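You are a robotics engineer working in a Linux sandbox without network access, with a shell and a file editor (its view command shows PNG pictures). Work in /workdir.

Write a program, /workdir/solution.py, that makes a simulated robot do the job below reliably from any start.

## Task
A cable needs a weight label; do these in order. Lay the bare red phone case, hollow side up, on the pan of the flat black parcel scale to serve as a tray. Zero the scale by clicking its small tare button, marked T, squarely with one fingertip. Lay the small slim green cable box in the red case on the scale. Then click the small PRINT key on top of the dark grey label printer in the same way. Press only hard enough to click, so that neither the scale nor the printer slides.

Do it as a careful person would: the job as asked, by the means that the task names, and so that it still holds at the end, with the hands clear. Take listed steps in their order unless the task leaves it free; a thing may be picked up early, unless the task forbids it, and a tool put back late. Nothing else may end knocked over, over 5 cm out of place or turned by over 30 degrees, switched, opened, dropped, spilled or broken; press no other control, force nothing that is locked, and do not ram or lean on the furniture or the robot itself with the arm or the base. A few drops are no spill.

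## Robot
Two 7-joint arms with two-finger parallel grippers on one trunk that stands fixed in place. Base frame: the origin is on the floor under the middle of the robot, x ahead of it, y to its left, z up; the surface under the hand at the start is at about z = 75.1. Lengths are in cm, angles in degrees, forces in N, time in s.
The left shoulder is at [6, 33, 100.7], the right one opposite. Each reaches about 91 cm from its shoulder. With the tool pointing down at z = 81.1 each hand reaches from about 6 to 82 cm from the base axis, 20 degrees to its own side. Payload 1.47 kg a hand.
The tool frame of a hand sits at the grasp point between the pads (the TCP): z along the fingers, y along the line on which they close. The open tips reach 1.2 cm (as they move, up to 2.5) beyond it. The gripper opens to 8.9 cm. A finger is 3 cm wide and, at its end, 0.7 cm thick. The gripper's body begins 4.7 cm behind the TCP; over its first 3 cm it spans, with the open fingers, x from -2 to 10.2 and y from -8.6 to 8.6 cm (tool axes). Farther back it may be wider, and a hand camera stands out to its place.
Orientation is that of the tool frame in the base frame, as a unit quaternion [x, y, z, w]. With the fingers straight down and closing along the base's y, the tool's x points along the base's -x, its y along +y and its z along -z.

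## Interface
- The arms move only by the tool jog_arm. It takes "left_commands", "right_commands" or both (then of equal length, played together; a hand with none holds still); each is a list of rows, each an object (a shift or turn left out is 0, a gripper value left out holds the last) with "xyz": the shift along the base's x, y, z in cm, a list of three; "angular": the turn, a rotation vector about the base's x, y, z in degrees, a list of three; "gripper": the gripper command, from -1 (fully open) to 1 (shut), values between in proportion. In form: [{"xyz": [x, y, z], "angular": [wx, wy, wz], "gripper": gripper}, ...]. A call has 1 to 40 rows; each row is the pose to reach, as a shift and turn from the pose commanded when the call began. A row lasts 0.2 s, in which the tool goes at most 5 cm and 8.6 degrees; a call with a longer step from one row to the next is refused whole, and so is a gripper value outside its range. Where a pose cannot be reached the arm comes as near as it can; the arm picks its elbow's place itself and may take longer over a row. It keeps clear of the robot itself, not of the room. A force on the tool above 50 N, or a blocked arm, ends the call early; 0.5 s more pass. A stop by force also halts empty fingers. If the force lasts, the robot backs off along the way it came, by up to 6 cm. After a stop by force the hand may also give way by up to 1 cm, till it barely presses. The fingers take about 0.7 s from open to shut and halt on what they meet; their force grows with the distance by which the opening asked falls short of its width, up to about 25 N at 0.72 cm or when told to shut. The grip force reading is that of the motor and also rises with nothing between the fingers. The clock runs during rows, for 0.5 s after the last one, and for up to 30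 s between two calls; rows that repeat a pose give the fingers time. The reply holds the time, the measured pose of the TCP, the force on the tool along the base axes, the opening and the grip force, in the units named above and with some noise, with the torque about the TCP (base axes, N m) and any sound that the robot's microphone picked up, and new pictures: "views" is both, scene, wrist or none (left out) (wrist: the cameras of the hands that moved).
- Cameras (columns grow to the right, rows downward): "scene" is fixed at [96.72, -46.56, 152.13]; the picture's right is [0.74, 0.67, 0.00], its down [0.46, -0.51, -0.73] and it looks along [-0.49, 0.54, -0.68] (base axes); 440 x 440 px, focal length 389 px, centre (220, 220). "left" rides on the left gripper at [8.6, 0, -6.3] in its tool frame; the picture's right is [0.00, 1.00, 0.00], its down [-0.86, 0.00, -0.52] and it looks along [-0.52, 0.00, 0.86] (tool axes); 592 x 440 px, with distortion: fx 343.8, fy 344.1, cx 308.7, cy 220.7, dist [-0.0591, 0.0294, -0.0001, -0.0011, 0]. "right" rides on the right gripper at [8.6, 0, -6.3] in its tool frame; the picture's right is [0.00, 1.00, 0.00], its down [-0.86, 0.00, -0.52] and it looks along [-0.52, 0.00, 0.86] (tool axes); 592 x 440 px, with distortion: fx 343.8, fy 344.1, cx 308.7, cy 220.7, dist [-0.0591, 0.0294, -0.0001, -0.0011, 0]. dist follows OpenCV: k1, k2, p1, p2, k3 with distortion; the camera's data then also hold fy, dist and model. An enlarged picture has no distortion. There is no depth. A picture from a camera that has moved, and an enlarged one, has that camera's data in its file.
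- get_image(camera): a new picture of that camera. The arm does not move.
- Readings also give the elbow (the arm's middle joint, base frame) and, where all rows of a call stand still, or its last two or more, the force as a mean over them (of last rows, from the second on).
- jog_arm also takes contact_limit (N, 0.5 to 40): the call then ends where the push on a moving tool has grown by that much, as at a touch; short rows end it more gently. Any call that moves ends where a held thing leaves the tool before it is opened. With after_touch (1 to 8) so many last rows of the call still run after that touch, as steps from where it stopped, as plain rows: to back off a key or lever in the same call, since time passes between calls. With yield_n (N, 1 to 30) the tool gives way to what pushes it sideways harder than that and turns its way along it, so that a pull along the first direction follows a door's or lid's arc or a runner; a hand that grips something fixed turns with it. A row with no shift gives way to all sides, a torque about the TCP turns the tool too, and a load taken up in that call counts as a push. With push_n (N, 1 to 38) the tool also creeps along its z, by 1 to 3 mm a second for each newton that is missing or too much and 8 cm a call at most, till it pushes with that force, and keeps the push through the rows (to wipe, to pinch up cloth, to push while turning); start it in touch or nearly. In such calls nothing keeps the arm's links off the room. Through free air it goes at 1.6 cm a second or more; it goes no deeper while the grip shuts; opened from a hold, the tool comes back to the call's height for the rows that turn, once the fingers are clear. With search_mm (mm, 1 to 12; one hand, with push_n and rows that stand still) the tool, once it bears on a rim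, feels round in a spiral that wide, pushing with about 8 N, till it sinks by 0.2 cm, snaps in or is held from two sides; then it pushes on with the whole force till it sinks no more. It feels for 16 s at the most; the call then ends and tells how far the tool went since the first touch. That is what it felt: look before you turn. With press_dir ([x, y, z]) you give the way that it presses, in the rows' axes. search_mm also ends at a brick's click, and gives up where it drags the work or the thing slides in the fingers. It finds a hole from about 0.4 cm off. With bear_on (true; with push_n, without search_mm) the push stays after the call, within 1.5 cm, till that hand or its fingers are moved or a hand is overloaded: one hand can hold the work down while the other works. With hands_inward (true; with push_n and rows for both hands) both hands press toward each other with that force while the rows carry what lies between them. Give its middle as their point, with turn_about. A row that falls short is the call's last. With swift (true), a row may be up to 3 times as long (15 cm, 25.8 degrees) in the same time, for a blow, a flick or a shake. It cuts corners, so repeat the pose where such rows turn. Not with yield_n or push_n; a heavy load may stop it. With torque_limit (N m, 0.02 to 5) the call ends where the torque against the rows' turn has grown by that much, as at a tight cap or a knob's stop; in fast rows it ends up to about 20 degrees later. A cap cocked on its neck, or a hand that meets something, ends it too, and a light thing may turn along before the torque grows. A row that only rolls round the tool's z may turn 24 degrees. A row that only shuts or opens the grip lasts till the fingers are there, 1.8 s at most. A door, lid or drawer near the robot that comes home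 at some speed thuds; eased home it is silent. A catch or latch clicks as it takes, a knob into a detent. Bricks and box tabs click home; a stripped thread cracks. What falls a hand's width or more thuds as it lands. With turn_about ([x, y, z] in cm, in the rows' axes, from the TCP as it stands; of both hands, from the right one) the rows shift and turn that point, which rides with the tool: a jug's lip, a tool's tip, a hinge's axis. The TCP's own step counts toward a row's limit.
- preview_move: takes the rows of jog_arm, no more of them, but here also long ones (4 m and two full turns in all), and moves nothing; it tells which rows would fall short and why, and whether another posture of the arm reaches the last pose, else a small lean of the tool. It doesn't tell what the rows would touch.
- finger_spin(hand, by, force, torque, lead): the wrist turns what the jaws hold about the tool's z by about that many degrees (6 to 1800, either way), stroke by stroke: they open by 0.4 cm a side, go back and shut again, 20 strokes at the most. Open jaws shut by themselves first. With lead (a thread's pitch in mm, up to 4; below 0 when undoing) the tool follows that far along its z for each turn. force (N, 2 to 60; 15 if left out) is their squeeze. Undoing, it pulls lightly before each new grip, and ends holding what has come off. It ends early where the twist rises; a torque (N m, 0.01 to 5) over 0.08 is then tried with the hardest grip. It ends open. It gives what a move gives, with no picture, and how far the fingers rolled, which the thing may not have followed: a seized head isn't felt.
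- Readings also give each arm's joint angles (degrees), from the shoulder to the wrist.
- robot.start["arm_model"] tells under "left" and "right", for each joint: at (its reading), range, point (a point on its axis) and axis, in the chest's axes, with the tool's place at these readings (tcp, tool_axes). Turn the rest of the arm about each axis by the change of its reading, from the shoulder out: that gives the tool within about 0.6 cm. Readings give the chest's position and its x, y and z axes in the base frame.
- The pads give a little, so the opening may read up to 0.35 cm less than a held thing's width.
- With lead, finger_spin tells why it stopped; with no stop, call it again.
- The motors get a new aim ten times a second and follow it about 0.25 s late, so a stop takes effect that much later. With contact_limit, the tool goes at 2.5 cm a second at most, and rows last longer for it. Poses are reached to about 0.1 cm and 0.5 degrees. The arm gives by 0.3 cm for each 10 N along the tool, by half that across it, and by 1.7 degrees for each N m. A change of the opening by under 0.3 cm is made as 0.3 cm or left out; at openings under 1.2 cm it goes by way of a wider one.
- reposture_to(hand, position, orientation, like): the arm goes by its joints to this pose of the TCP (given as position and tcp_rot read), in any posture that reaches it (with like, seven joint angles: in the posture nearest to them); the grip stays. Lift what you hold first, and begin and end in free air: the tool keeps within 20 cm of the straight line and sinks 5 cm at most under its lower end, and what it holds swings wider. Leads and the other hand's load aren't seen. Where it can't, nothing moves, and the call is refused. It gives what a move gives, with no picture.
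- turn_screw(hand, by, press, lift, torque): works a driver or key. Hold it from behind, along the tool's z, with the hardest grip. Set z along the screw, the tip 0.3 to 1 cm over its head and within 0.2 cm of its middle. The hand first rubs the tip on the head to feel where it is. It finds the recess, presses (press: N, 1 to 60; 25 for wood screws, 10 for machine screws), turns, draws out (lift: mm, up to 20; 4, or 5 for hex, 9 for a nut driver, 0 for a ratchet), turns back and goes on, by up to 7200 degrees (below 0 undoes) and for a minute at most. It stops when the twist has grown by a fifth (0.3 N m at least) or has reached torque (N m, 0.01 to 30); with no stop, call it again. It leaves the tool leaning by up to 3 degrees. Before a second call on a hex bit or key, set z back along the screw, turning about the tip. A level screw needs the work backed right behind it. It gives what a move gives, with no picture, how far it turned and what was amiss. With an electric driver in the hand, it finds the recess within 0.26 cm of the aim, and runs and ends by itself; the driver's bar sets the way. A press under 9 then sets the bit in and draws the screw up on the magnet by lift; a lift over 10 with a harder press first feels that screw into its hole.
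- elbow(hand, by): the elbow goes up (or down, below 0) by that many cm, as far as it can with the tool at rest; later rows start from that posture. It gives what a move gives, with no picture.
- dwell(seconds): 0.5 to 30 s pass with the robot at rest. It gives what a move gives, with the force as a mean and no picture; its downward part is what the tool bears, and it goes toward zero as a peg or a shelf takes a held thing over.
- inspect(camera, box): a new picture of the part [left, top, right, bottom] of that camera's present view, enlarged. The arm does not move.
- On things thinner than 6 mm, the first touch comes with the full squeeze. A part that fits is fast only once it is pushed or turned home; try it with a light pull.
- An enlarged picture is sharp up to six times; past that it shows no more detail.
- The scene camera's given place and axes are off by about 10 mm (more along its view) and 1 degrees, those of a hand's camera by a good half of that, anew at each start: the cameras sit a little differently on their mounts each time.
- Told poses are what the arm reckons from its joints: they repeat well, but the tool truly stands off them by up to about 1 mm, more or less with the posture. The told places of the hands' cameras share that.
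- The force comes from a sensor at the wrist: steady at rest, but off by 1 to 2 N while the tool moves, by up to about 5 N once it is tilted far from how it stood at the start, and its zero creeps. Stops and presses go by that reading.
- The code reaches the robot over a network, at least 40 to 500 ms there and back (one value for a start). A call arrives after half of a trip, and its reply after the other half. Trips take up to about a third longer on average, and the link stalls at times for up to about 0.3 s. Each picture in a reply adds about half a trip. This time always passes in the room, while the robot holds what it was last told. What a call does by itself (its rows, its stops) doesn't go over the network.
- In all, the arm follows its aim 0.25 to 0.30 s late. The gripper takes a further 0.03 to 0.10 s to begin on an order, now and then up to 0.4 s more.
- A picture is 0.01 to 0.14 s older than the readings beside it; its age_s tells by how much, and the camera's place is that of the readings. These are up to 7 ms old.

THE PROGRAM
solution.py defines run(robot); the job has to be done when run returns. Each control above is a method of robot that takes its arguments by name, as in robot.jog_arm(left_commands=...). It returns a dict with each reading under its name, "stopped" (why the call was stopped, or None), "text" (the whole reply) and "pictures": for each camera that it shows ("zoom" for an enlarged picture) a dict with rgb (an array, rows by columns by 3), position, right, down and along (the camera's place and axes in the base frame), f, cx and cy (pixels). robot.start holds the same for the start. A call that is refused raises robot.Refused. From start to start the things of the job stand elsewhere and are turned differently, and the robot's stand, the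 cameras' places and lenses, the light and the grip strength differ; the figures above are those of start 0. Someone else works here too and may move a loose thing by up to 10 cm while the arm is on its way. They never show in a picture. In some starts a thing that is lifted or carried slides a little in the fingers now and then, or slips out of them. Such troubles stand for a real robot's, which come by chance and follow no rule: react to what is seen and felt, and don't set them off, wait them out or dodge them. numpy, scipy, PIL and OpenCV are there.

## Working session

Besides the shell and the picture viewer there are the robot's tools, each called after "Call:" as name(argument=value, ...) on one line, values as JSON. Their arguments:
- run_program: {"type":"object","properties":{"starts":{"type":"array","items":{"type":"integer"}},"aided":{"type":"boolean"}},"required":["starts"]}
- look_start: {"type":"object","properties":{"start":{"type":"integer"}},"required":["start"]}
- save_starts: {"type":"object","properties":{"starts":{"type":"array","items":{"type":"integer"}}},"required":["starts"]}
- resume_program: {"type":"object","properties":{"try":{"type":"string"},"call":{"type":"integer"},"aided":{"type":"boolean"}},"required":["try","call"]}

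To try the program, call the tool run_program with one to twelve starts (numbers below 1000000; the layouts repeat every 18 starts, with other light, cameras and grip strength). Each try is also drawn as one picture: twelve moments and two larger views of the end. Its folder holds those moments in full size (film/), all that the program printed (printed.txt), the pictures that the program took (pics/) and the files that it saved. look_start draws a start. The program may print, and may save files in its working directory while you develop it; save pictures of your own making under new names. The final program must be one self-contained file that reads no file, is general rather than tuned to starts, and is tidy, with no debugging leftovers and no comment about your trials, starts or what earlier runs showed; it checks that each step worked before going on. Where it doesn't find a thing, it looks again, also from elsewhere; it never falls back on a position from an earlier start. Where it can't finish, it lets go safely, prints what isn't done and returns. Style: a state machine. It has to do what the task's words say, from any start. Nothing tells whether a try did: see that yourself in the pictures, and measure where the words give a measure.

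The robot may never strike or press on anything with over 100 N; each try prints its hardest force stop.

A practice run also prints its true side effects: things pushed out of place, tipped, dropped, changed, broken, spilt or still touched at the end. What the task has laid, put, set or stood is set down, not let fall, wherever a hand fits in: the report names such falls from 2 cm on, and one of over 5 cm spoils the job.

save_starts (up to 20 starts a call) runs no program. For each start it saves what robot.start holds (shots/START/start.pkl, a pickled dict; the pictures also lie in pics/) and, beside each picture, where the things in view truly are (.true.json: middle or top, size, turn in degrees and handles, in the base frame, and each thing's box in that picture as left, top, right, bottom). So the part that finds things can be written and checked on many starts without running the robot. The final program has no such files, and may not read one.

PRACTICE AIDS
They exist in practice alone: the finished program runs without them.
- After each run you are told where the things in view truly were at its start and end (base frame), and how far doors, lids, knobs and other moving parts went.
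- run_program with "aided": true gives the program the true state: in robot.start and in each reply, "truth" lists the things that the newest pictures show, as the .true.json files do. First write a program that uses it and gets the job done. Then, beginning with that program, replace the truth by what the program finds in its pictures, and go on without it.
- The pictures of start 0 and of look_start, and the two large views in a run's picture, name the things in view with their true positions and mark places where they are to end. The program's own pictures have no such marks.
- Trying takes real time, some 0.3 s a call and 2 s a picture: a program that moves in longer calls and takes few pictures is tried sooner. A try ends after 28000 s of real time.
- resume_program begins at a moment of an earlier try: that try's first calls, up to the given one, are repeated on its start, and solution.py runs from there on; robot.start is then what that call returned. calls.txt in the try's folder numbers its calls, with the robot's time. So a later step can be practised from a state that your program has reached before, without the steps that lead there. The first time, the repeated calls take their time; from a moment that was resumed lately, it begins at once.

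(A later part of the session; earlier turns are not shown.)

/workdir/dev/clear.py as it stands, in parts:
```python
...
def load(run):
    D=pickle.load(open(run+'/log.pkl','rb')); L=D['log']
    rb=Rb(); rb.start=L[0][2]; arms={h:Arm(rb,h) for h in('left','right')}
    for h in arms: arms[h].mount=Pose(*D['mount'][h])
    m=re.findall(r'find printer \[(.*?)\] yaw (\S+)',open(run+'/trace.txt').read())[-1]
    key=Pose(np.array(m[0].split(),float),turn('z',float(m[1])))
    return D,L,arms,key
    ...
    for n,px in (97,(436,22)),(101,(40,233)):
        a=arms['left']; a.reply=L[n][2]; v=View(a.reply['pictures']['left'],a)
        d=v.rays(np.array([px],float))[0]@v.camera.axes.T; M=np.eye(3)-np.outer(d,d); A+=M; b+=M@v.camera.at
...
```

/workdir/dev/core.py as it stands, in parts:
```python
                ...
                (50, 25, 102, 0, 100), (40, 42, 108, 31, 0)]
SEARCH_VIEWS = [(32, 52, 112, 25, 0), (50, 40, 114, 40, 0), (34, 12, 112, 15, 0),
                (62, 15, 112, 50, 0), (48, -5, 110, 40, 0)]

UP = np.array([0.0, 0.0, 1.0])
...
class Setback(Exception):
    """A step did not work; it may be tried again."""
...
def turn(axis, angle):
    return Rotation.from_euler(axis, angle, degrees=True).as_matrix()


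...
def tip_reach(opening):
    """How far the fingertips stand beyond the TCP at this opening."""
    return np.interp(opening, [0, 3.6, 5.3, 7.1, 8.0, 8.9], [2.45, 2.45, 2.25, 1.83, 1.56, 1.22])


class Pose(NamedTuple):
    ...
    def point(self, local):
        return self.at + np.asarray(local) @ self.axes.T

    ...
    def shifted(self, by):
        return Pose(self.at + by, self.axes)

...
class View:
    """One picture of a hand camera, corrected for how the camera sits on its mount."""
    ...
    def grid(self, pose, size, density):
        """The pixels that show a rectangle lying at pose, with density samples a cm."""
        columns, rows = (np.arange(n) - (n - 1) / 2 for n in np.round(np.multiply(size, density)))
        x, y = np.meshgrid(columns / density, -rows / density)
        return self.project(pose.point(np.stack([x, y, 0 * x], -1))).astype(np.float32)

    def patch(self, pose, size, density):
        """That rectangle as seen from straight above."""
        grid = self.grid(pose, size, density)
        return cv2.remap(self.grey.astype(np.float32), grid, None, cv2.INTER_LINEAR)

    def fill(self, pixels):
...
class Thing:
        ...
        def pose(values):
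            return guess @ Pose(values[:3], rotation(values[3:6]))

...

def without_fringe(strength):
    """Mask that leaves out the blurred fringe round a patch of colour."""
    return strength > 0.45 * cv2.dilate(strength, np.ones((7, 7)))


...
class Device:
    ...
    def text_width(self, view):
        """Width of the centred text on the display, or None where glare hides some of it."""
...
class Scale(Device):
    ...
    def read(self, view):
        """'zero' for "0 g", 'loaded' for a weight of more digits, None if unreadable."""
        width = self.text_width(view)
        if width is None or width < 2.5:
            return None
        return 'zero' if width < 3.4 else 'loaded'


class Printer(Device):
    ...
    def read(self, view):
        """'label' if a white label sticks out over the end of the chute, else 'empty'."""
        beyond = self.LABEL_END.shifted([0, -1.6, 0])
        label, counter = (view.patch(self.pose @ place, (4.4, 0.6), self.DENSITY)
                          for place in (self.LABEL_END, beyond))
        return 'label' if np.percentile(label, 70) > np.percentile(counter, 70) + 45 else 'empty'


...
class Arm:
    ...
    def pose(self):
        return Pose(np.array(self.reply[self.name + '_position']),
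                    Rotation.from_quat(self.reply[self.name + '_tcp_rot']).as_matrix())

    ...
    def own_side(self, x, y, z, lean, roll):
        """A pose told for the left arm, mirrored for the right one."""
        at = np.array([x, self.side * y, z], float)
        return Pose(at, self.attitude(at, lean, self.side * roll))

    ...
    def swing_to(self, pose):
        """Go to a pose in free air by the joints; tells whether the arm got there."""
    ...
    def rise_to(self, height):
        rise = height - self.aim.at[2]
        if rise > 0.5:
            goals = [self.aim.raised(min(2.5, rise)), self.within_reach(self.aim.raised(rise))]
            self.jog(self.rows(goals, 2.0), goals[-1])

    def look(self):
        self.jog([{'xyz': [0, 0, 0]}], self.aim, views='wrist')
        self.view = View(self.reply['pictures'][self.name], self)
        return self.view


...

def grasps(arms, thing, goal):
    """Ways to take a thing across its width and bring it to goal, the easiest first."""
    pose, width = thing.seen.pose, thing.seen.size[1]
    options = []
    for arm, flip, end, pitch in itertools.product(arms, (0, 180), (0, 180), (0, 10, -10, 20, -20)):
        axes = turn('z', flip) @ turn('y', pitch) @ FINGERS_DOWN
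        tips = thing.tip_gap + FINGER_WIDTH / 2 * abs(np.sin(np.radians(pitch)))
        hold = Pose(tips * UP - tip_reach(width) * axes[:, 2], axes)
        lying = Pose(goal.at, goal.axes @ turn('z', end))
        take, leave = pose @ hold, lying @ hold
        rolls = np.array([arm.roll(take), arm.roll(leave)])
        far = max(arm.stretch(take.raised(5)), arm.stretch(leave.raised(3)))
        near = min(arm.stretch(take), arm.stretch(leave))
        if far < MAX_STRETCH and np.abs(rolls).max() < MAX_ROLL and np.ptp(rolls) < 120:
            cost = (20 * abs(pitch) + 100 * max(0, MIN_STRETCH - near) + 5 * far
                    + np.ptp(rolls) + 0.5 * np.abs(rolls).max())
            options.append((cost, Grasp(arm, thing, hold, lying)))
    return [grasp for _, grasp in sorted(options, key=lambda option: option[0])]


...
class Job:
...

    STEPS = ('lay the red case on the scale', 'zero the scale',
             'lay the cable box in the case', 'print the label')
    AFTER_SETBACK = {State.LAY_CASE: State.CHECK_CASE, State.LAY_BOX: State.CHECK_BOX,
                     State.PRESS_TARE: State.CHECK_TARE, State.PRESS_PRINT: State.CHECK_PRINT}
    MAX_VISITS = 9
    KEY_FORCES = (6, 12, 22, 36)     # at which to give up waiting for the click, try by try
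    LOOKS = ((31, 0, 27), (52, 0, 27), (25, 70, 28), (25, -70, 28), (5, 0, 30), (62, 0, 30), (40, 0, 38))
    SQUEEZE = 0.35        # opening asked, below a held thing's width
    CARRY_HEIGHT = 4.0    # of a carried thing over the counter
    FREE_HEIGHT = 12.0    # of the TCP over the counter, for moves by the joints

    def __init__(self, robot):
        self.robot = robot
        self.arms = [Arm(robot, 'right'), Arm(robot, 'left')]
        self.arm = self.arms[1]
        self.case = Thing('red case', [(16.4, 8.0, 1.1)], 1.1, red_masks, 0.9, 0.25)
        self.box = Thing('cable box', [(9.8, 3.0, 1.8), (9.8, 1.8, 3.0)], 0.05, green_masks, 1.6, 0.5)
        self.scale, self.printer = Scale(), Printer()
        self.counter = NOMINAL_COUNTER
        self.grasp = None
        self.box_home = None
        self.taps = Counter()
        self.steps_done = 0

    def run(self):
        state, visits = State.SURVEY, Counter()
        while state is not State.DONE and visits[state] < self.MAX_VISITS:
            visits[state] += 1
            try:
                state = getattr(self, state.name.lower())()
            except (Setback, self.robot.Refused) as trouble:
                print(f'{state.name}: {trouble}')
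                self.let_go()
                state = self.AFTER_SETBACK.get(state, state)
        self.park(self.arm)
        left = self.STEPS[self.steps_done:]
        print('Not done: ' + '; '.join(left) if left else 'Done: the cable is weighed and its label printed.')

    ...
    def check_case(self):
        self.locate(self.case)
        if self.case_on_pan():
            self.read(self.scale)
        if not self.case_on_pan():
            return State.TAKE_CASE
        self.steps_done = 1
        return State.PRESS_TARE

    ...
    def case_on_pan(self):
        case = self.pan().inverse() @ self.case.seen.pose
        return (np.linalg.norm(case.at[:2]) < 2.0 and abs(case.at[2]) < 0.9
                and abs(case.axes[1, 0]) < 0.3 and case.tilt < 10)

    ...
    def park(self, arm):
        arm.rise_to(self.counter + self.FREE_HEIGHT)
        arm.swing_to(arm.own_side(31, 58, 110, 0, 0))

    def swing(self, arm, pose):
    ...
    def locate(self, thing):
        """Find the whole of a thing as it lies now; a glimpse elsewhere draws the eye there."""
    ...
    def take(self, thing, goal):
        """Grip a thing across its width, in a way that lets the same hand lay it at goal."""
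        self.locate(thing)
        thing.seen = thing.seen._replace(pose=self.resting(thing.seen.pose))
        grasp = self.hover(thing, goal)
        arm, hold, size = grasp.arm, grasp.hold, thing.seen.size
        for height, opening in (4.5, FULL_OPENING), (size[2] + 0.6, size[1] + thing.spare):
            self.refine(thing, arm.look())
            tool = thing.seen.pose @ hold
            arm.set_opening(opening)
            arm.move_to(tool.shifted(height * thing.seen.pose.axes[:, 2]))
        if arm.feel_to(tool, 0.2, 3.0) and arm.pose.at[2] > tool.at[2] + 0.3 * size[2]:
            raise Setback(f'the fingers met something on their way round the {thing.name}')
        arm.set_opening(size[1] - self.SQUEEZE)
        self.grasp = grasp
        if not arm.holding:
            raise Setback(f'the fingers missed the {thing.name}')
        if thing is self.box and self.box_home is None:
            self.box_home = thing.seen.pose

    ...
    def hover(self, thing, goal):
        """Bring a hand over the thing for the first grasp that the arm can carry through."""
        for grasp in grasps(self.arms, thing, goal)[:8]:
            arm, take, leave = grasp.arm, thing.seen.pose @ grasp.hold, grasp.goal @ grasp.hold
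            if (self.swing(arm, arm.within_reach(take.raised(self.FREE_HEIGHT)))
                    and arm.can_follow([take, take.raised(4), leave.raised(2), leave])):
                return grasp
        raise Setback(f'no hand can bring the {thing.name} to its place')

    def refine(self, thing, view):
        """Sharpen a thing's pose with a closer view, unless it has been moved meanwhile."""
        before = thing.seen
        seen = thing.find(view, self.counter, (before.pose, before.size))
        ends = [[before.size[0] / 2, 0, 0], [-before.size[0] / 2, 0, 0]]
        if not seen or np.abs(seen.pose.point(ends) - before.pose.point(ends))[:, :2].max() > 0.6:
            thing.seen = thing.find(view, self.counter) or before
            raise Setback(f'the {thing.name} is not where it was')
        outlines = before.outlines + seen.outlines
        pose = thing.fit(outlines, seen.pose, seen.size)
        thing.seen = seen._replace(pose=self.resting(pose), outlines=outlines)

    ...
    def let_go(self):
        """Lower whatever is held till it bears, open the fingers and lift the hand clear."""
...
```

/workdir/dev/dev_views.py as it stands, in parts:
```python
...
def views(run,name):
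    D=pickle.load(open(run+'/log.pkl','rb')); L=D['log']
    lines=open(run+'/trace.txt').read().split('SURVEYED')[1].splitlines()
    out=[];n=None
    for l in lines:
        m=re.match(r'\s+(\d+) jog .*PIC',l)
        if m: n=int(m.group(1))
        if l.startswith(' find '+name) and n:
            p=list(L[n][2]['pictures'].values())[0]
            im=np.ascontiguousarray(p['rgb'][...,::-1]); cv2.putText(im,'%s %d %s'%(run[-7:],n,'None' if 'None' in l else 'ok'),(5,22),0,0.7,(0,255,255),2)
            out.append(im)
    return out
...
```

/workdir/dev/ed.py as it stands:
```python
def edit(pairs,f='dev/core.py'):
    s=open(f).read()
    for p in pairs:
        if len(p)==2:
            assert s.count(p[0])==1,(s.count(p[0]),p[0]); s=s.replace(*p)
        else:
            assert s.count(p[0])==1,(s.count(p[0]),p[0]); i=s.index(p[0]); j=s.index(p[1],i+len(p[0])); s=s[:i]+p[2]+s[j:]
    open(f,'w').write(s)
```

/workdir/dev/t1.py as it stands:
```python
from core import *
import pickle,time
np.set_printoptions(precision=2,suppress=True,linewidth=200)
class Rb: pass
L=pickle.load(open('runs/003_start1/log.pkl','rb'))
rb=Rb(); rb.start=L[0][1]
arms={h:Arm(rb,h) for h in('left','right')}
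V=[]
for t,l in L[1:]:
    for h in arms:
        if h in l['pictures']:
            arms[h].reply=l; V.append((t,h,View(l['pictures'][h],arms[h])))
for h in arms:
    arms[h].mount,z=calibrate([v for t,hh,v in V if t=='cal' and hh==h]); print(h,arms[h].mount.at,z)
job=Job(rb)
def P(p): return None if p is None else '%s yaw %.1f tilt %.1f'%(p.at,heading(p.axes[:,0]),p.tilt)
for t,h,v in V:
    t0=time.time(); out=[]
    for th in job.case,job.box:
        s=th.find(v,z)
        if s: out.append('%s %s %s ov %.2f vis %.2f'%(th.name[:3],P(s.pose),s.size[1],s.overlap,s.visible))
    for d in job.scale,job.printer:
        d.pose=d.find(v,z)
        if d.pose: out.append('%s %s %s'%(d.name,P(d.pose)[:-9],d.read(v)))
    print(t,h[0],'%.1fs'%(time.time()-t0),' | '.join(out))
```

```bash
cd /workdir && cp dev/core.py dev/core_v1.py && cat > dev/marg.py <<'EOF'
# margins of the readings, replayed from logs
import sys,re,pickle,numpy as np
from clear import *
np.set_printoptions(precision=2)
def pose_of(l):
    m=re.search(r'\[(.*?)\] yaw (\S+)',l); return Pose(np.array(m.group(1).split(),float),turn('z',float(m.group(2))))
for run in sys.argv[1:]:
    D,L,arms,key=load(run); out=[]; holes=[]
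    for l in open(run+'/trace.txt').read().split('SURVEYED')[1].splitlines():
        m=re.match(r'\s+(\d+) jog (.) .*PIC',l)
        if m:
            a=arms['left' if m.group(2)=='l' else 'right']; a.reply=L[int(m.group(1))][2]; v=View(a.reply['pictures'][a.name],a)
        if 'None' in l: continue
        if l.startswith(' find scale'):
            s=Scale(); s.pose=pose_of(l); w=s.text_width(v); out.append('w %.2f'%(w or -1))
        if l.startswith(' find printer'):
            s=Printer(); s.pose=pose_of(l)
            lab,c=(v.patch(s.pose@p,(4.4,0.6),24) for p in (s.LABEL_END,s.LABEL_END.shifted([0,-1.6,0])))
            out.append('lab %d/%d'%(np.percentile(lab,70),np.percentile(c,70)))
        if l.startswith(' find red') and l.endswith('1.00'):
            red=cv2.remap(v.rgb[...,0].astype(np.float32),v.grid(pose_of(l),(15,6.6),10),None,cv2.INTER_LINEAR)
            dark=red<0.55*np.median(red); h,w=dark.shape
            q=[dark[:h//2,:w//2].sum()+dark[h//2:,w//2:].sum(),dark[:h//2,w//2:].sum()+dark[h//2:,:w//2].sum()]
            holes.append('%d/%d'%tuple(q))
    print(run[5:],' '.join(out),'|',' '.join(holes))
EOF
python3 dev/marg.py runs/006_*
```

```text
006_start19 w 4.12 w 2.88 w 4.08 lab 42/46 lab 216/45 | 388/0 477/0 501/0 503/0 311/0 321/0 214/19
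006_start20 w 4.12 w 2.88 w 4.12 lab 37/50 lab 32/39 lab 209/37 | 478/0 465/5 512/1 428/0 436/0 488/49
006_start21 w 4.04 w 2.83 w 4.12 lab 43/54 lab 41/45 lab 228/45 | 469/0 444/0 431/0 471/0 471/0 378/51
006_start23 w 4.12 w 2.88 w 4.12 lab 37/47 lab 41/48 lab 219/39 | 409/0 480/0 492/0 494/0 503/0 225/3
006_start24 w 4.00 w 2.88 w 4.12 lab 48/53 lab 233/47 | 496/0 488/0 514/0 456/0 454/0 488/21
006_start25 w 4.04 w 2.83 w 4.12 lab 48/55 lab 236/52 | 417/0 451/0 456/0 456/0 451/0 445/34
006_start26 w 4.08 w 2.88 w 4.12 lab 31/35 lab 209/41 | 450/0 435/0 410/0 465/0 476/0 264/37
006_start27 w 4.08 w 2.88 w 4.12 lab 44/58 lab 33/40 lab 236/42 | 433/0 456/0 509/0 478/0 474/0 252/42
006_start28 w 4.08 w 2.88 w 4.12 lab 45/60 lab 38/43 lab 204/42 | 450/0 482/0 465/0 484/0 505/0 398/0 397/0 295/41
006_start29 w 4.08 w 2.83 w 4.12 lab 42/48 lab 236/50 | 381/0 460/1 483/12 343/0 347/0 203/8
006_start30 w 4.08 w 2.88 w 4.12 lab 39/44 lab 222/48 | 455/0 427/0 446/0 462/0 454/0 416/4
006_start31 w 4.00 w 2.79 w 4.08 lab 46/52 lab 252/58 | 427/0 418/0 457/0 448/0 464/0 408/0
```

```bash
cd /workdir && cat > dev/e.py <<'EOF'
from ed import edit
edit([
("""SEARCH_VIEWS = [(32, 52, 112, 25, 0), (50, 40, 114, 40, 0), (34, 12, 112, 15, 0),
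                (62, 15, 112, 50, 0), (48, -5, 110, 40, 0)]
""","""SEARCH_VIEWS = [(62, 15, 112, 50, 0), (50, 40, 114, 40, 0), (32, 52, 112, 25, 0),
                (34, 12, 112, 15, 0), (48, -5, 110, 40, 0)]
PARKED = (31, 58, 110, 0, 0)
"""),
("""    def patch(self, pose, size, density):
        \"\"\"That rectangle as seen from straight above.\"\"\"
        grid = self.grid(pose, size, density)
        return cv2.remap(self.grey.astype(np.float32), grid, None, cv2.INTER_LINEAR)
""","""    def patch(self, pose, size, density, channel=None):
        \"\"\"That rectangle as seen from straight above, in grey or in one colour channel.\"\"\"
        picture = self.grey if channel is None else self.rgb[..., channel]
        return cv2.remap(picture.astype(np.float32), self.grid(pose, size, density), None, cv2.INTER_LINEAR)
"""),
("""def without_fringe(strength):""","""def hollow_side_up(case):
    \"\"\"Tells a sighted phone case's side by the diagonal on which its camera holes lie.\"\"\"
    view, _ = case.outlines[-1]
    red = view.patch(case.pose, np.subtract(case.size[:2], 1.4), 10, channel=0)
    holes = np.argwhere(red < 0.55 * np.median(red)) - np.divide(red.shape, 2)
    return np.sign(holes.prod(axis=1)).sum() > -0.015 * red.size


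def without_fringe(strength):"""),
("""def grasps(arms, thing, goal):
    \"\"\"Ways to take a thing across its width and bring it to goal, the easiest first.\"\"\"
    pose, width = thing.seen.pose, thing.seen.size[1]
""","""def grasps(arms, thing, goal, share):
    \"\"\"Ways to take a thing across its width and bring it to goal, the easiest first.

    The fingers close on it at that share of its length from its middle.
    \"\"\"
    pose, (length, width, _) = thing.seen.pose, thing.seen.size
"""),
("hold = Pose(tips * UP - tip_reach(width) * axes[:, 2], axes)","hold = Pose([share * length, 0, tips] - tip_reach(width) * axes[:, 2], axes)"),
("""    SQUEEZE = 0.35 ""","""    GRIP_PLACES = (0, 0.2, -0.2, 0.35, -0.35)     # tried in turn where the fingers find no room
    SQUEEZE = 0.35 """),
("""        self.taps = Counter()
""","""        self.taps, self.blocked = Counter(), Counter()
"""),
("except (Setback, self.robot.Refused) as trouble:","except (Setback, self.robot.Refused, ValueError, cv2.error) as trouble:"),
("""        self.locate(self.case)
        if self.case_on_pan():
            self.read(self.scale)
""","""        self.locate(self.case)
        if not hollow_side_up(self.case.seen):
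            raise Setback('the red case lies hollow side down')
        if self.case_on_pan():
            self.read(self.scale)
"""),
("""        arm.rise_to(self.counter + self.FREE_HEIGHT)
        arm.swing_to(arm.own_side(31, 58, 110, 0, 0))
""","""        parked = arm.own_side(*PARKED)
        arm.rise_to(parked.at[2])
        arm.swing_to(parked)
"""),
("""            raise Setback(f'the fingers met something on their way round the {thing.name}')
""","""            self.blocked[thing] += 1
            raise Setback(f'the fingers met something on their way round the {thing.name}')
        self.refine(thing, arm.look())
"""),
("""        for grasp in grasps(self.arms, thing, goal)[:8]:
""","""        share = self.GRIP_PLACES[self.blocked[thing] % len(self.GRIP_PLACES)]
        for grasp in grasps(self.arms, thing, goal, share)[:8]:
"""),
("before.pose.point(ends))[:, :2].max() > 0.6:","before.pose.point(ends))[:, :2].max() > 0.9:"),
("""                self.let_go()
                state = self.AFTER""","""                self.let_go()
                self.arm.view = None
                state = self.AFTER"""),
])
EOF
python3 dev/e.py && cat dev/core.py dev/wrap.py > solution.py && python3 -c "import solution" && python3 dev/t1.py | tail -5
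```

```text
pr3 l 0.1s printer [83.27  5.79 82.52] yaw -91.9 empty
pr4 l 0.1s printer [83.27  5.73 82.52] yaw -92.6 empty
pr5 l 0.0s printer [83.26  5.73 82.52] yaw -91.9 label
printed l 0.1s printer [83.22  5.71 82.52] yaw -92.1 label
printed2 l 0.1s printer [83.24  5.74 82.52] yaw -92.1 label
```

Call:
run_program(starts=[33,34,35,36,40,50,51,52,53,42,45,47])

```text
start 33: the program ran to its end; ended at 222 s after 117 calls; force stops 0; side effects: none; picture: runs/007_start33/film.png
truly, at the start (base frame, cm): bare phone case middle [36.6, 14.8, 75.3], turned 136.0 degrees; parcel scale pan top [45.6, -8.2, 76.6], turned -91.0 degrees; parcel scale tare button middle [35.2, -13.5, 76.7], slid to -0.0 (shut 0.0, open 0.2); cable box middle [39.1, 33.4, 75.7], turned 20.0 degrees; red phone case top [36.6, 14.8, 75.0], turned 136.0 degrees; print key middle [84.8, 7.3, 83.0], slid to -0.0 (shut 0.0, open 0.2); parcel scale middle [43.8, -8.2, 75.7], turned -91.0 degrees; screen glass middle [57.6, -21.4, 75.8], turned -91.0 degrees; customer phone middle [57.6, -21.4, 75.2], turned -91.0 degrees; packed phone case middle [59.4, 8.0, 75.4], turned -91.0 degrees; sponge middle [56.4, -34.4, 76.4]; empty yellow-topped sleeve middle [59.3, 21.0, 74.9]; bare phone case middle [57.1, 33.6, 75.3], turned -87.0 degrees; curing lamp start key middle [81.3, -11.1, 81.0], slid to -0.0 (shut 0.0, open 0.2); bare phone case middle [57.3, 43.1, 75.3], turned -93.0 degrees
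truly, at the end (base frame, cm): bare phone case middle [45.7, -8.2, 77.1], turned 179.0 degrees; parcel scale pan top [45.6, -8.2, 76.6], turned -91.0 degrees; parcel scale tare button middle [35.2, -13.5, 76.7], slid to -0.0 (shut 0.0, open 0.2); cable box middle [45.6, -8.2, 77.7], turned -1.0 degrees; red phone case top [45.7, -8.2, 76.8], turned 179.0 degrees; print key middle [84.8, 7.3, 83.0], slid to -0.0 (shut 0.0, open 0.2)
truly, parts that move: parcel scale tare button slides from 0 (shut) to 2 (open) mm: -0 at the start, -0 to 1.8 on the way, -0 at the end; print key slides from 0 (shut) to 2 (open) mm: -0 at the start, -0 to 1.5 on the way, -0 at the end; curing lamp start key slides from 0 (shut) to 2 (open) mm: -0 at the start, -0 to -0 on the way, -0 at the end; curing lamp drawer slides from 0 (shut) to 175 (open) mm: 0 at the start, 0 to 0 on the way, 0 at the end; label printer lid turns from 0 (shut) to 105 (open) degrees: -0 at the start, -0 to -0 on the way, -0 at the end; sealer time dial turns from -45 (shut) to 45 (open) degrees: -45 at the start, -45 to -45 on the way, -45 at the end; sealer arm turns from -20 (shut) to 0 (open) degrees: -20 at the start, -20 to -20 on the way, -20 at the end
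Done: the cable is weighed and its label printed.

start 34: the program ran to its end; ended at 201 s after 118 calls; force stops 0; side effects: none; picture: runs/007_start34/film.png
truly, at the start (base frame, cm): bare phone case middle [28.0, 13.2, 75.2], turned -132.0 degrees; parcel scale pan top [43.4, -9.2, 76.4], turned -91.0 degrees; parcel scale tare button middle [32.9, -14.5, 76.5], slid to -0.0 (shut 0.0, open 0.2); cable box middle [30.6, 48.8, 75.5], turned 67.0 degrees; red phone case top [28.0, 13.2, 74.8], turned -132.0 degrees; print key middle [82.5, 6.5, 82.8], slid to -0.0 (shut 0.0, open 0.2); parcel scale middle [41.6, -9.1, 75.5], turned -91.0 degrees; bare phone case middle [54.7, 32.7, 75.2], turned -87.0 degrees; packed phone case middle [57.0, 7.1, 75.2], turned -91.0 degrees; screen glass middle [55.4, -22.3, 75.6], turned -91.0 degrees; bare phone case middle [54.8, 42.2, 75.2], turned -93.0 degrees; customer phone middle [55.4, -22.3, 75.1], turned -91.0 degrees; empty yellow-topped sleeve middle [56.9, 20.1, 74.7]; sealer time dial middle [66.0, 44.5, 78.0], turned to -45.0 degrees (shut -45.0, open 45.0); curing lamp start key middle [79.0, -11.9, 80.8], slid to -0.0 (shut 0.0, open 0.2); sponge middle [54.2, -35.3, 76.2]
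truly, at the end (base frame, cm): bare phone case middle [43.3, -8.9, 77.0], turned 179.0 degrees; parcel scale pan top [43.4, -9.2, 76.4], turned -91.0 degrees; parcel scale tare button middle [32.9, -14.5, 76.5], slid to -0.0 (shut 0.0, open 0.2); cable box middle [43.3, -8.9, 77.5], turned -1.0 degrees; red phone case top [43.3, -8.9, 76.6], turned 179.0 degrees; print key middle [82.5, 6.5, 82.8], slid to -0.0 (shut 0.0, open 0.2)
truly, parts that move: parcel scale tare button slides from 0 (shut) to 2 (open) mm: -0 at the start, -0 to 1.8 on the way, -0 at the end; print key slides from 0 (shut) to 2 (open) mm: -0 at the start, -0 to 0.7 on the way, -0 at the end; sealer time dial turns from -45 (shut) to 45 (open) degrees: -45 at the start, -45 to -45 on the way, -45 at the end; curing lamp start key slides from 0 (shut) to 2 (open) mm: -0 at the start, -0 to -0 on the way, -0 at the end; curing lamp drawer slides from 0 (shut) to 175 (open) mm: 0 at the start, 0 to 0 on the way, 0 at the end; label printer lid turns from 0 (shut) to 105 (open) degrees: -0 at the start, -0 to -0 on the way, -0 at the end; sealer arm turns from -20 (shut) to 0 (open) degrees: -20 at the start, -20 to -20 on the way, -20 at the end
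Done: the cable is weighed and its label printed.

start 35: the program ran to its end; ended at 209 s after 141 calls; force stops 0; side effects: none; picture: runs/007_start35/film.png
truly, at the start (base frame, cm): bare phone case middle [37.7, 9.2, 75.5], turned -173.0 degrees; parcel scale pan top [45.8, -11.4, 76.8], turned -89.0 degrees; parcel scale tare button middle [35.5, -17.1, 76.9], slid to -0.0 (shut 0.0, open 0.2); cable box middle [27.7, 22.0, 75.9], turned -161.0 degrees; red phone case top [37.7, 9.2, 75.2], turned -173.0 degrees; print key middle [84.4, 5.5, 83.2], slid to -0.0 (shut 0.0, open 0.2); parcel scale middle [44.0, -11.4, 75.9], turned -89.0 degrees; screen glass middle [58.2, -24.2, 76.0], turned -89.0 degrees; customer phone middle [58.2, -24.2, 75.4], turned -89.0 degrees; sponge middle [57.4, -37.2, 76.6]; empty yellow-topped sleeve middle [58.4, 18.3, 75.1]; packed phone case middle [59.0, 5.3, 75.6], turned -89.0 degrees; bare phone case middle [55.8, 30.8, 75.5], turned -85.0 degrees
truly, at the end (base frame, cm): bare phone case middle [45.8, -11.0, 77.3], turned -179.0 degrees; parcel scale pan top [45.8, -11.4, 76.8], turned -89.0 degrees; parcel scale tare button middle [35.5, -17.1, 76.9], slid to -0.0 (shut 0.0, open 0.2); cable box middle [45.7, -11.2, 77.9], turned -179.0 degrees; red phone case top [45.8, -11.0, 77.0], turned -179.0 degrees; print key middle [84.4, 5.5, 83.2], slid to -0.0 (shut 0.0, open 0.2)
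truly, parts that move: parcel scale tare button slides from 0 (shut) to 2 (open) mm: -0 at the start, -0 to 2 on the way, -0 at the end; print key slides from 0 (shut) to 2 (open) mm: -0 at the start, -0 to 1.5 on the way, -0 at the end; curing lamp start key slides from 0 (shut) to 2 (open) mm: -0 at the start, -0 to -0 on the way, -0 at the end; curing lamp drawer slides from 0 (shut) to 175 (open) mm: 0 at the start, 0 to 0 on the way, 0 at the end; label printer lid turns from 0 (shut) to 105 (open) degrees: -0 at the start, -0 to -0 on the way, -0 at the end; sealer time dial turns from -45 (shut) to 45 (open) degrees: -45 at the start, -45 to -45 on the way, -45 at the end; sealer arm turns from -20 (shut) to 0 (open) degrees: -20 at the start, -20 to -20 on the way, -20 at the end
LAY_CASE: stopped in row 6 (right hand): the held thing left the tool; the commanded pose is now the measured one
TAKE_CASE: the red case is not where it was
Done: the cable is weighed and its label printed.

start 36: the program ran to its end; ended at 201 s after 116 calls; force stops 0; side effects: none; picture: runs/007_start36/film.png
truly, at the start (base frame, cm): bare phone case middle [33.0, 12.7, 74.8], turned -147.0 degrees; parcel scale pan top [48.4, -11.5, 76.0], turned -96.0 degrees; parcel scale tare button middle [37.4, -15.8, 76.1], slid to -0.0 (shut 0.0, open 0.2); cable box middle [47.2, 13.3, 75.1], turned -18.0 degrees; red phone case top [33.0, 12.7, 74.4], turned -147.0 degrees; print key middle [88.8, 0.3, 82.5], slid to -0.0 (shut 0.0, open 0.2); parcel scale middle [46.6, -11.3, 75.1], turned -96.0 degrees; screen glass middle [59.1, -25.8, 75.2], turned -96.0 degrees; customer phone middle [59.1, -25.8, 74.7], turned -96.0 degrees; sponge middle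 [56.6, -38.6, 75.8]; packed phone case middle [63.6, 3.4, 74.8], turned -96.0 degrees; bare phone case middle [63.7, 29.0, 74.8], turned -92.0 degrees; empty yellow-topped sleeve middle [64.7, 16.3, 74.4]; bare phone case middle [64.7, 38.5, 74.8], turned -98.0 degrees
truly, at the end (base frame, cm): bare phone case middle [48.3, -11.2, 76.6], turned 173.0 degrees; parcel scale pan top [48.4, -11.5, 76.0], turned -96.0 degrees; parcel scale tare button middle [37.4, -15.8, 76.1], slid to -0.0 (shut 0.0, open 0.2); cable box middle [48.3, -11.2, 77.1], turned -7.0 degrees; red phone case top [48.3, -11.2, 76.2], turned 173.0 degrees; print key middle [88.8, 0.3, 82.5], slid to -0.0 (shut 0.0, open 0.2)
truly, parts that move: parcel scale tare button slides from 0 (shut) to 2 (open) mm: -0 at the start, -0 to 1.4 on the way, -0 at the end; print key slides from 0 (shut) to 2 (open) mm: -0 at the start, -0 to 1.4 on the way, -0 at the end; curing lamp start key slides from 0 (shut) to 2 (open) mm: -0 at the start, -0 to -0 on the way, -0 at the end; curing lamp drawer slides from 0 (shut) to 175 (open) mm: 0 at the start, 0 to 0 on the way, 0 at the end; label printer lid turns from 0 (shut) to 105 (open) degrees: -0 at the start, -0 to -0 on the way, -0 at the end; sealer time dial turns from -45 (shut) to 45 (open) degrees: -45 at the start, -45 to -45 on the way, -45 at the end; sealer arm turns from -20 (shut) to 0 (open) degrees: -20 at the start, -20 to -20 on the way, -20 at the end
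Done: the cable is weighed and its label printed.

start 40: the program ran to its end; ended at 179 s after 114 calls; force stops 0; side effects: none; picture: runs/007_start40/film.png
truly, at the start (base frame, cm): bare phone case middle [27.4, 15.9, 75.1], turned -17.0 degrees; parcel scale pan top [46.9, -3.2, 76.3], turned -86.0 degrees; parcel scale tare button middle [36.9, -9.4, 76.4], slid to -0.0 (shut 0.0, open 0.2); cable box middle [27.1, 32.1, 75.4], turned -14.0 degrees; red phone case top [27.4, 15.9, 74.7], turned -17.0 degrees; print key middle [84.5, 15.7, 82.8], slid to -0.0 (shut 0.0, open 0.2); parcel scale middle [45.1, -3.3, 75.4], turned -86.0 degrees; bare phone case middle [54.6, 39.4, 75.1], turned -82.0 degrees; screen glass middle [59.9, -15.3, 75.5], turned -86.0 degrees; customer phone middle [59.9, -15.3, 75.0], turned -86.0 degrees; bare phone case middle [53.9, 48.9, 75.1], turned -88.0 degrees; empty yellow-topped sleeve middle [57.9, 27.1, 74.7]; packed phone case middle [59.1, 14.2, 75.1], turned -86.0 degrees; sealer time dial middle [64.9, 52.2, 77.9], turned to -45.0 degrees (shut -45.0, open 45.0); sponge middle [59.9, -28.4, 76.1]; curing lamp start key middle [82.6, -2.9, 80.8], slid to -0.0 (shut 0.0, open 0.2)
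truly, at the end (base frame, cm): bare phone case middle [46.8, -3.1, 76.9], turned 4.0 degrees; parcel scale pan top [46.9, -3.2, 76.3], turned -86.0 degrees; parcel scale tare button middle [36.9, -9.4, 76.4], slid to -0.0 (shut 0.0, open 0.2); cable box middle [46.8, -3.1, 77.4], turned 4.0 degrees; red phone case top [46.8, -3.1, 76.5], turned 4.0 degrees; print key middle [84.5, 15.7, 82.8], slid to -0.0 (shut 0.0, open 0.2); bare phone case middle [53.9, 48.9, 75.1], turned -88.0 degrees
truly, parts that move: parcel scale tare button slides from 0 (shut) to 2 (open) mm: -0 at the start, -0 to 2 on the way, -0 at the end; print key slides from 0 (shut) to 2 (open) mm: -0 at the start, -0 to 1.5 on the way, -0 at the end; sealer time dial turns from -45 (shut) to 45 (open) degrees: -45 at the start, -45 to -45 on the way, -45 at the end; curing lamp start key slides from 0 (shut) to 2 (open) mm: -0 at the start, -0 to -0 on the way, -0 at the end; curing lamp drawer slides from 0 (shut) to 175 (open) mm: 0 at the start, 0 to 0 on the way, 0 at the end; label printer lid turns from 0 (shut) to 105 (open) degrees: -0 at the start, -0 to -0 on the way, -0 at the end; sealer arm turns from -20 (shut) to 0 (open) degrees: -20 at the start, -20 to -20 on the way, -20 at the end
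Done: the cable is weighed and its label printed.

start 50: the program ran to its end; ended at 238 s after 131 calls; force stops 0; side effects: none; picture: runs/007_start50/film.png
truly, at the start (base frame, cm): bare phone case middle [34.4, -5.3, 76.3], turned 172.0 degrees; parcel scale pan top [46.8, -23.7, 77.5], turned -89.0 degrees; parcel scale tare button middle [36.6, -29.4, 77.6], slid to -0.0 (shut 0.0, open 0.2); cable box middle [23.6, 15.0, 76.6], turned -3.0 degrees; red phone case top [34.4, -5.3, 75.9], turned 172.0 degrees; print key middle [85.4, -6.7, 84.0], slid to -0.0 (shut 0.0, open 0.2); screen glass middle [59.3, -36.5, 76.7], turned -89.0 degrees; parcel scale middle [45.0, -23.8, 76.6], turned -89.0 degrees; customer phone middle [59.3, -36.5, 76.2], turned -89.0 degrees; sponge middle [58.6, -49.5, 77.3]; bare phone case middle [56.7, 18.5, 76.3], turned -85.0 degrees; empty yellow-topped sleeve middle [59.4, 6.0, 75.9]; packed phone case middle [59.9, -6.9, 76.3], turned -89.0 degrees; bare phone case middle [56.5, 28.0, 76.3], turned -91.0 degrees; curing lamp start key middle [82.6, -25.2, 82.0], slid to -0.0 (shut 0.0, open 0.2)
truly, at the end (base frame, cm): bare phone case middle [46.8, -23.6, 78.1], turned -179.0 degrees; parcel scale pan top [46.8, -23.7, 77.5], turned -89.0 degrees; parcel scale tare button middle [36.6, -29.4, 77.6], slid to -0.0 (shut 0.0, open 0.2); cable box middle [46.8, -23.7, 78.6], turned 1.0 degrees; red phone case top [46.8, -23.6, 77.7], turned -179.0 degrees; print key middle [85.4, -6.7, 84.0], slid to -0.0 (shut 0.0, open 0.2); sponge middle [58.6, -49.5, 77.3]
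truly, parts that move: parcel scale tare button slides from 0 (shut) to 2 (open) mm: -0 at the start, -0 to 2 on the way, -0 at the end; print key slides from 0 (shut) to 2 (open) mm: -0 at the start, -0 to 1.4 on the way, -0 at the end; curing lamp start key slides from 0 (shut) to 2 (open) mm: -0 at the start, -0 to -0 on the way, -0 at the end; label printer lid turns from 0 (shut) to 105 (open) degrees: -0 at the start, -0 to -0 on the way, -0 at the end; curing lamp drawer slides from 0 (shut) to 175 (open) mm: 0 at the start, 0 to 0 on the way, 0 at the end; sealer time dial turns from -45 (shut) to 45 (open) degrees: -45 at the start, -45 to -45 on the way, -45 at the end
LAY_BOX: stopped in row 10 (right hand): the held thing left the tool; the commanded pose is now the measured one
Done: the cable is weighed and its label printed.

start 51: the program ran to its end; ended at 195 s after 118 calls; force stops 0; side effects: none; picture: runs/007_start51/film.png
truly, at the start (base frame, cm): bare phone case middle [36.6, 14.8, 75.7], turned 136.0 degrees; parcel scale pan top [45.6, -8.2, 76.9], turned -91.0 degrees; parcel scale tare button middle [35.2, -13.5, 77.0], slid to -0.0 (shut 0.0, open 0.2); cable box middle [39.1, 33.4, 76.0], turned 20.0 degrees; red phone case top [36.6, 14.8, 75.3], turned 136.0 degrees; print key middle [84.8, 7.3, 83.4], slid to -0.0 (shut 0.0, open 0.2); parcel scale middle [43.8, -8.2, 76.0], turned -91.0 degrees; screen glass middle [57.6, -21.4, 76.1], turned -91.0 degrees; customer phone middle [57.6, -21.4, 75.6], turned -91.0 degrees; empty yellow-topped sleeve middle [59.3, 21.0, 75.3]; bare phone case middle [57.1, 33.6, 75.7], turned -87.0 degrees; packed phone case middle [59.4, 8.0, 75.7], turned -91.0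 degrees; sponge middle [56.4, -34.4, 76.7]; bare phone case middle [57.3, 43.1, 75.7], turned -93.0 degrees; curing lamp start key middle [81.3, -11.1, 81.4], slid to -0.0 (shut 0.0, open 0.2); sealer time dial middle [68.5, 45.4, 78.5], turned to -45.0 degrees (shut -45.0, open 45.0)
truly, at the end (base frame, cm): bare phone case middle [45.5, -8.1, 77.5], turned 179.0 degrees; parcel scale pan top [45.6, -8.2, 76.9], turned -91.0 degrees; parcel scale tare button middle [35.2, -13.5, 77.0], slid to -0.0 (shut 0.0, open 0.2); cable box middle [45.6, -8.2, 78.0], turned -1.0 degrees; red phone case top [45.5, -8.1, 77.1], turned 179.0 degrees; print key middle [84.8, 7.3, 83.4], slid to -0.0 (shut 0.0, open 0.2)
truly, parts that move: parcel scale tare button slides from 0 (shut) to 2 (open) mm: -0 at the start, -0 to 1.4 on the way, -0 at the end; print key slides from 0 (shut) to 2 (open) mm: -0 at the start, -0 to 1.5 on the way, -0 at the end; curing lamp start key slides from 0 (shut) to 2 (open) mm: -0 at the start, -0 to -0 on the way, -0 at the end; sealer time dial turns from -45 (shut) to 45 (open) degrees: -45 at the start, -45 to -45 on the way, -45 at the end; curing lamp drawer slides from 0 (shut) to 175 (open) mm: 0 at the start, 0 to 0 on the way, 0 at the end; label printer lid turns from 0 (shut) to 105 (open) degrees: -0 at the start, -0 to -0 on the way, -0 at the end; sealer arm turns from -20 (shut) to 0 (open) degrees: -20 at the start, -20 to -20 on the way, -20 at the end
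Done: the cable is weighed and its label printed.

start 52: the program ran to its end; ended at 223 s after 126 calls; force stops 0; side effects: none; picture: runs/007_start52/film.png
truly, at the start (base frame, cm): bare phone case middle [28.0, 13.2, 75.2], turned -132.0 degrees; parcel scale pan top [43.4, -9.2, 76.5], turned -91.0 degrees; parcel scale tare button middle [32.9, -14.5, 76.6], slid to -0.0 (shut 0.0, open 0.2); cable box middle [30.6, 48.8, 75.6], turned 67.0 degrees; red phone case top [28.0, 13.2, 74.9], turned -132.0 degrees; print key middle [82.5, 6.5, 82.9], slid to -0.0 (shut 0.0, open 0.2); parcel scale middle [41.6, -9.1, 75.6], turned -91.0 degrees; bare phone case middle [54.7, 32.7, 75.2], turned -87.0 degrees; empty yellow-topped sleeve middle [56.9, 20.1, 74.8]; bare phone case middle [54.8, 42.2, 75.2], turned -93.0 degrees; packed phone case middle [57.0, 7.1, 75.3], turned -91.0 degrees; screen glass middle [55.4, -22.3, 75.7], turned -91.0 degrees; customer phone middle [55.4, -22.3, 75.1], turned -91.0 degrees; sealer time dial middle [66.0, 44.5, 78.1], turned to -45.0 degrees (shut -45.0, open 45.0)
truly, at the end (base frame, cm): bare phone case middle [43.4, -9.0, 77.0], turned 179.0 degrees; parcel scale pan top [43.4, -9.2, 76.5], turned -91.0 degrees; parcel scale tare button middle [32.9, -14.5, 76.6], slid to -0.0 (shut 0.0, open 0.2); cable box middle [43.4, -9.1, 77.6], turned -1.0 degrees; red phone case top [43.4, -9.0, 76.7], turned 179.0 degrees; print key middle [82.5, 6.5, 82.9], slid to -0.0 (shut 0.0, open 0.2)
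truly, parts that move: parcel scale tare button slides from 0 (shut) to 2 (open) mm: -0 at the start, -0 to 1.2 on the way, -0 at the end; print key slides from 0 (shut) to 2 (open) mm: -0 at the start, -0 to 1 on the way, -0 at the end; sealer time dial turns from -45 (shut) to 45 (open) degrees: -45 at the start, -45 to -45 on the way, -45 at the end; curing lamp start key slides from 0 (shut) to 2 (open) mm: -0 at the start, -0 to -0 on the way, -0 at the end; curing lamp drawer slides from 0 (shut) to 175 (open) mm: 0 at the start, 0 to 0 on the way, 0 at the end; label printer lid turns from 0 (shut) to 105 (open) degrees: -0 at the start, -0 to -0 on the way, -0 at the end; sealer arm turns from -20 (shut) to 0 (open) degrees: -20 at the start, -20 to -20 on the way, -20 at the end
TAKE_BOX: the cable box is not where it was
Done: the cable is weighed and its label printed.

start 53: the program ran to its end; ended at 191 s after 119 calls; force stops 0; side effects: none; picture: runs/007_start53/film.png
truly, at the start (base frame, cm): bare phone case middle [37.7, 9.2, 75.2], turned -173.0 degrees; parcel scale pan top [45.8, -11.4, 76.5], turned -89.0 degrees; parcel scale tare button middle [35.5, -17.0, 76.6], slid to -0.0 (shut 0.0, open 0.2); cable box middle [27.7, 22.0, 75.6], turned -161.0 degrees; red phone case top [37.7, 9.2, 74.9], turned -173.0 degrees; print key middle [84.4, 5.5, 82.9], slid to -0.0 (shut 0.0, open 0.2); empty yellow-topped sleeve middle [58.4, 18.4, 74.8]; packed phone case middle [59.0, 5.4, 75.3], turned -89.0 degrees; bare phone case middle [55.8, 30.8, 75.2], turned -85.0 degrees; parcel scale middle [44.0, -11.4, 75.6], turned -89.0 degrees; bare phone case middle [55.6, 40.3, 75.2], turned -91.0 degrees; sealer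 time dial middle [66.8, 43.0, 78.1], turned to -45.0 degrees (shut -45.0, open 45.0); screen glass middle [58.2, -24.2, 75.7], turned -89.0 degrees; customer phone middle [58.2, -24.2, 75.1], turned -89.0 degrees
truly, at the end (base frame, cm): bare phone case middle [45.7, -11.3, 77.0], turned -179.0 degrees; parcel scale pan top [45.8, -11.4, 76.5], turned -89.0 degrees; parcel scale tare button middle [35.5, -17.0, 76.6], slid to -0.0 (shut 0.0, open 0.2); cable box middle [45.8, -11.3, 77.6], turned -179.0 degrees; red phone case top [45.7, -11.3, 76.7], turned -179.0 degrees; print key middle [84.4, 5.5, 82.9], slid to -0.0 (shut 0.0, open 0.2)
truly, parts that move: parcel scale tare button slides from 0 (shut) to 2 (open) mm: -0 at the start, -0 to 1.6 on the way, -0 at the end; print key slides from 0 (shut) to 2 (open) mm: -0 at the start, -0 to 1.5 on the way, -0 at the end; sealer time dial turns from -45 (shut) to 45 (open) degrees: -45 at the start, -45 to -45 on the way, -45 at the end; curing lamp start key slides from 0 (shut) to 2 (open) mm: -0 at the start, -0 to -0 on the way, -0 at the end; curing lamp drawer slides from 0 (shut) to 175 (open) mm: 0 at the start, 0 to 0 on the way, 0 at the end; label printer lid turns from 0 (shut) to 105 (open) degrees: -0 at the start, -0 to -0 on the way, -0 at the end; sealer arm turns from -20 (shut) to 0 (open) degrees: -20 at the start, -20 to -20 on the way, -20 at the end
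Done: the cable is weighed and its label printed.

start 42: the program ran to its end; ended at 218 s after 131 calls; force stops 0; side effects: none; picture: runs/007_start42/film.png
truly, at the start (base frame, cm): bare phone case middle [29.2, -9.5, 76.0], turned 1.0 degrees; parcel scale pan top [49.8, -16.7, 77.2], turned -84.0 degrees; parcel scale tare button middle [40.0, -23.3, 77.3], slid to -0.0 (shut 0.0, open 0.2); cable box middle [39.3, 20.4, 76.3], turned 10.0 degrees; red phone case top [29.2, -9.5, 75.6], turned 1.0 degrees; print key middle [86.8, 3.3, 83.7], slid to -0.0 (shut 0.0, open 0.2); parcel scale middle [48.0, -16.9, 76.3], turned -84.0 degrees; screen glass middle [63.2, -28.4, 76.4], turned -84.0 degrees; bare phone case middle [56.2, 26.1, 76.0], turned -80.0 degrees; empty yellow-topped sleeve middle [59.9, 13.9, 75.6]; customer phone middle [63.2, -28.4, 75.9], turned -84.0 degrees; packed phone case middle [61.5, 1.0, 76.0], turned -84.0 degrees; bare phone case middle [55.2, 35.6, 76.0], turned -86.0 degrees; sponge middle [63.5, -41.5, 77.0]
truly, at the end (base frame, cm): bare phone case middle [49.6, -16.4, 77.8], turned 6.0 degrees; parcel scale pan top [49.8, -16.7, 77.2], turned -84.0 degrees; parcel scale tare button middle [40.0, -23.3, 77.3], slid to -0.0 (shut 0.0, open 0.2); cable box middle [49.6, -16.4, 78.3], turned 6.0 degrees; red phone case top [49.6, -16.4, 77.4], turned 6.0 degrees; print key middle [86.8, 3.3, 83.7], slid to -0.0 (shut 0.0, open 0.2)
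truly, parts that move: parcel scale tare button slides from 0 (shut) to 2 (open) mm: -0 at the start, -0 to 1.3 on the way, -0 at the end; print key slides from 0 (shut) to 2 (open) mm: -0 at the start, -0 to 1.5 on the way, -0 at the end; curing lamp start key slides from 0 (shut) to 2 (open) mm: -0 at the start, -0 to -0 on the way, -0 at the end; curing lamp drawer slides from 0 (shut) to 175 (open) mm: 0 at the start, 0 to 0 on the way, 0 at the end; label printer lid turns from 0 (shut) to 105 (open) degrees: -0 at the start, -0 to -0 on the way, -0 at the end; sealer time dial turns from -45 (shut) to 45 (open) degrees: -45 at the start, -45 to -45 on the way, -45 at the end; sealer arm turns from -20 (shut) to 0 (open) degrees: -20 at the start, -20 to -20 on the way, -20 at the end
TAKE_CASE: the fingers met something on their way round the red case
Done: the cable is weighed and its label printed.

start 45: the program ran to its end; ended at 230 s after 118 calls; force stops 0; side effects: none; picture: runs/007_start45/film.png
truly, at the start (base frame, cm): bare phone case middle [39.7, 1.8, 74.9], turned -120.0 degrees; parcel scale pan top [48.2, -21.7, 76.1], turned -97.0 degrees; parcel scale tare button middle [37.2, -26.0, 76.3], slid to -0.0 (shut 0.0, open 0.2); cable box middle [47.3, 24.4, 75.2], turned -162.0 degrees; red phone case top [39.7, 1.8, 74.5], turned -120.0 degrees; print key middle [88.7, -10.1, 82.6], slid to -0.0 (shut 0.0, open 0.2); parcel scale middle [46.4, -21.5, 75.2], turned -97.0 degrees; screen glass middle [58.8, -36.0, 75.3], turned -97.0 degrees; customer phone middle [58.8, -36.0, 74.8], turned -97.0 degrees; sponge middle [56.3, -48.8, 76.0]
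truly, at the end (base frame, cm): bare phone case middle [48.1, -21.5, 76.7], turned 173.0 degrees; parcel scale pan top [48.2, -21.7, 76.1], turned -97.0 degrees; parcel scale tare button middle [37.2, -26.0, 76.3], slid to -0.0 (shut 0.0, open 0.2); cable box middle [48.2, -21.5, 77.2], turned 173.0 degrees; red phone case top [48.1, -21.5, 76.3], turned 173.0 degrees; print key middle [88.7, -10.1, 82.6], slid to -0.0 (shut 0.0, open 0.2); sponge middle [56.3, -48.8, 76.0]
truly, parts that move: parcel scale tare button slides from 0 (shut) to 2 (open) mm: -0 at the start, -0 to 1.8 on the way, -0 at the end; print key slides from 0 (shut) to 2 (open) mm: -0 at the start, -0 to 1.5 on the way, -0 at the end; curing lamp start key slides from 0 (shut) to 2 (open) mm: -0 at the start, -0 to -0 on the way, -0 at the end; label printer lid turns from 0 (shut) to 105 (open) degrees: -0 at the start, -0 to -0 on the way, -0 at the end; curing lamp drawer slides from 0 (shut) to 175 (open) mm: 0 at the start, 0 to 0 on the way, 0 at the end; sealer arm turns from -20 (shut) to 0 (open) degrees: -20 at the start, -20 to -20 on the way, -20 at the end; sealer time dial turns from -45 (shut) to 45 (open) degrees: -45 at the start, -45 to -45 on the way, -45 at the end
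Done: the cable is weighed and its label printed.

start 47: the program ran to its end; ended at 229 s after 122 calls; force stops 0; side effects: none; picture: runs/007_start47/film.png
truly, at the start (base frame, cm): bare phone case middle [37.8, 33.0, 75.3], turned -179.0 degrees; parcel scale pan top [48.5, -3.5, 76.5], turned -83.0 degrees; parcel scale tare button middle [38.8, -10.1, 76.6], slid to -0.0 (shut 0.0, open 0.2); cable box middle [22.3, 51.3, 75.6], turned -121.0 degrees; red phone case top [37.8, 33.0, 74.9], turned -179.0 degrees; print key middle [85.3, 17.1, 83.0], slid to -0.0 (shut 0.0, open 0.2); bare phone case middle [54.3, 39.5, 75.3], turned -79.0 degrees; bare phone case middle [53.2, 48.9, 75.3], turned -85.0 degrees; sealer time dial middle [64.0, 52.7, 78.1], turned to -45.0 degrees (shut -45.0, open 45.0); empty yellow-topped sleeve middle [58.2, 27.3, 74.9]; parcel scale middle [46.7, -3.7, 75.6], turned -83.0 degrees; sealer arm middle [79.7, 54.5, 89.9], turned to -20.0 degrees (shut -20.0, open 0.0); packed phone case middle [60.0, 14.4, 75.3], turned -83.0 degrees; screen glass middle [62.1, -15.0, 75.7], turned -83.0 degrees; desk charger middle [58.3, 70.1, 76.5], turned -83.0 degrees; customer phone middle [62.1, -15.0, 75.2], turned -83.0 degrees
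truly, at the end (base frame, cm): bare phone case middle [48.5, -3.3, 77.1], turned -173.0 degrees; parcel scale pan top [48.5, -3.5, 76.5], turned -83.0 degrees; parcel scale tare button middle [38.8, -10.1, 76.6], slid to -0.0 (shut 0.0, open 0.2); cable box middle [48.4, -3.3, 77.6], turned -173.0 degrees; red phone case top [48.5, -3.3, 76.7], turned -173.0 degrees; print key middle [85.3, 17.1, 83.0], slid to -0.0 (shut 0.0, open 0.2); bare phone case middle [53.2, 48.9, 75.3], turned -85.0 degrees; desk charger middle [58.3, 70.1, 76.5], turned -83.0 degrees
truly, parts that move: parcel scale tare button slides from 0 (shut) to 2 (open) mm: -0 at the start, -0 to 1.3 on the way, -0 at the end; print key slides from 0 (shut) to 2 (open) mm: -0 at the start, -0 to 1.5 on the way, -0 at the end; sealer time dial turns from -45 (shut) to 45 (open) degrees: -45 at the start, -45 to -45 on the way, -45 at the end; sealer arm turns from -20 (shut) to 0 (open) degrees: -20 at the start, -20 to -20 on the way, -20 at the end; curing lamp start key slides from 0 (shut) to 2 (open) mm: -0 at the start, -0 to -0 on the way, -0 at the end; curing lamp drawer slides from 0 (shut) to 175 (open) mm: 0 at the start, 0 to 0 on the way, 0 at the end; label printer lid turns from 0 (shut) to 105 (open) degrees: -0 at the start, -0 to -0 on the way, -0 at the end
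TAKE_CASE: the red case is not where it was
Done: the cable is weighed and its label printed.
```

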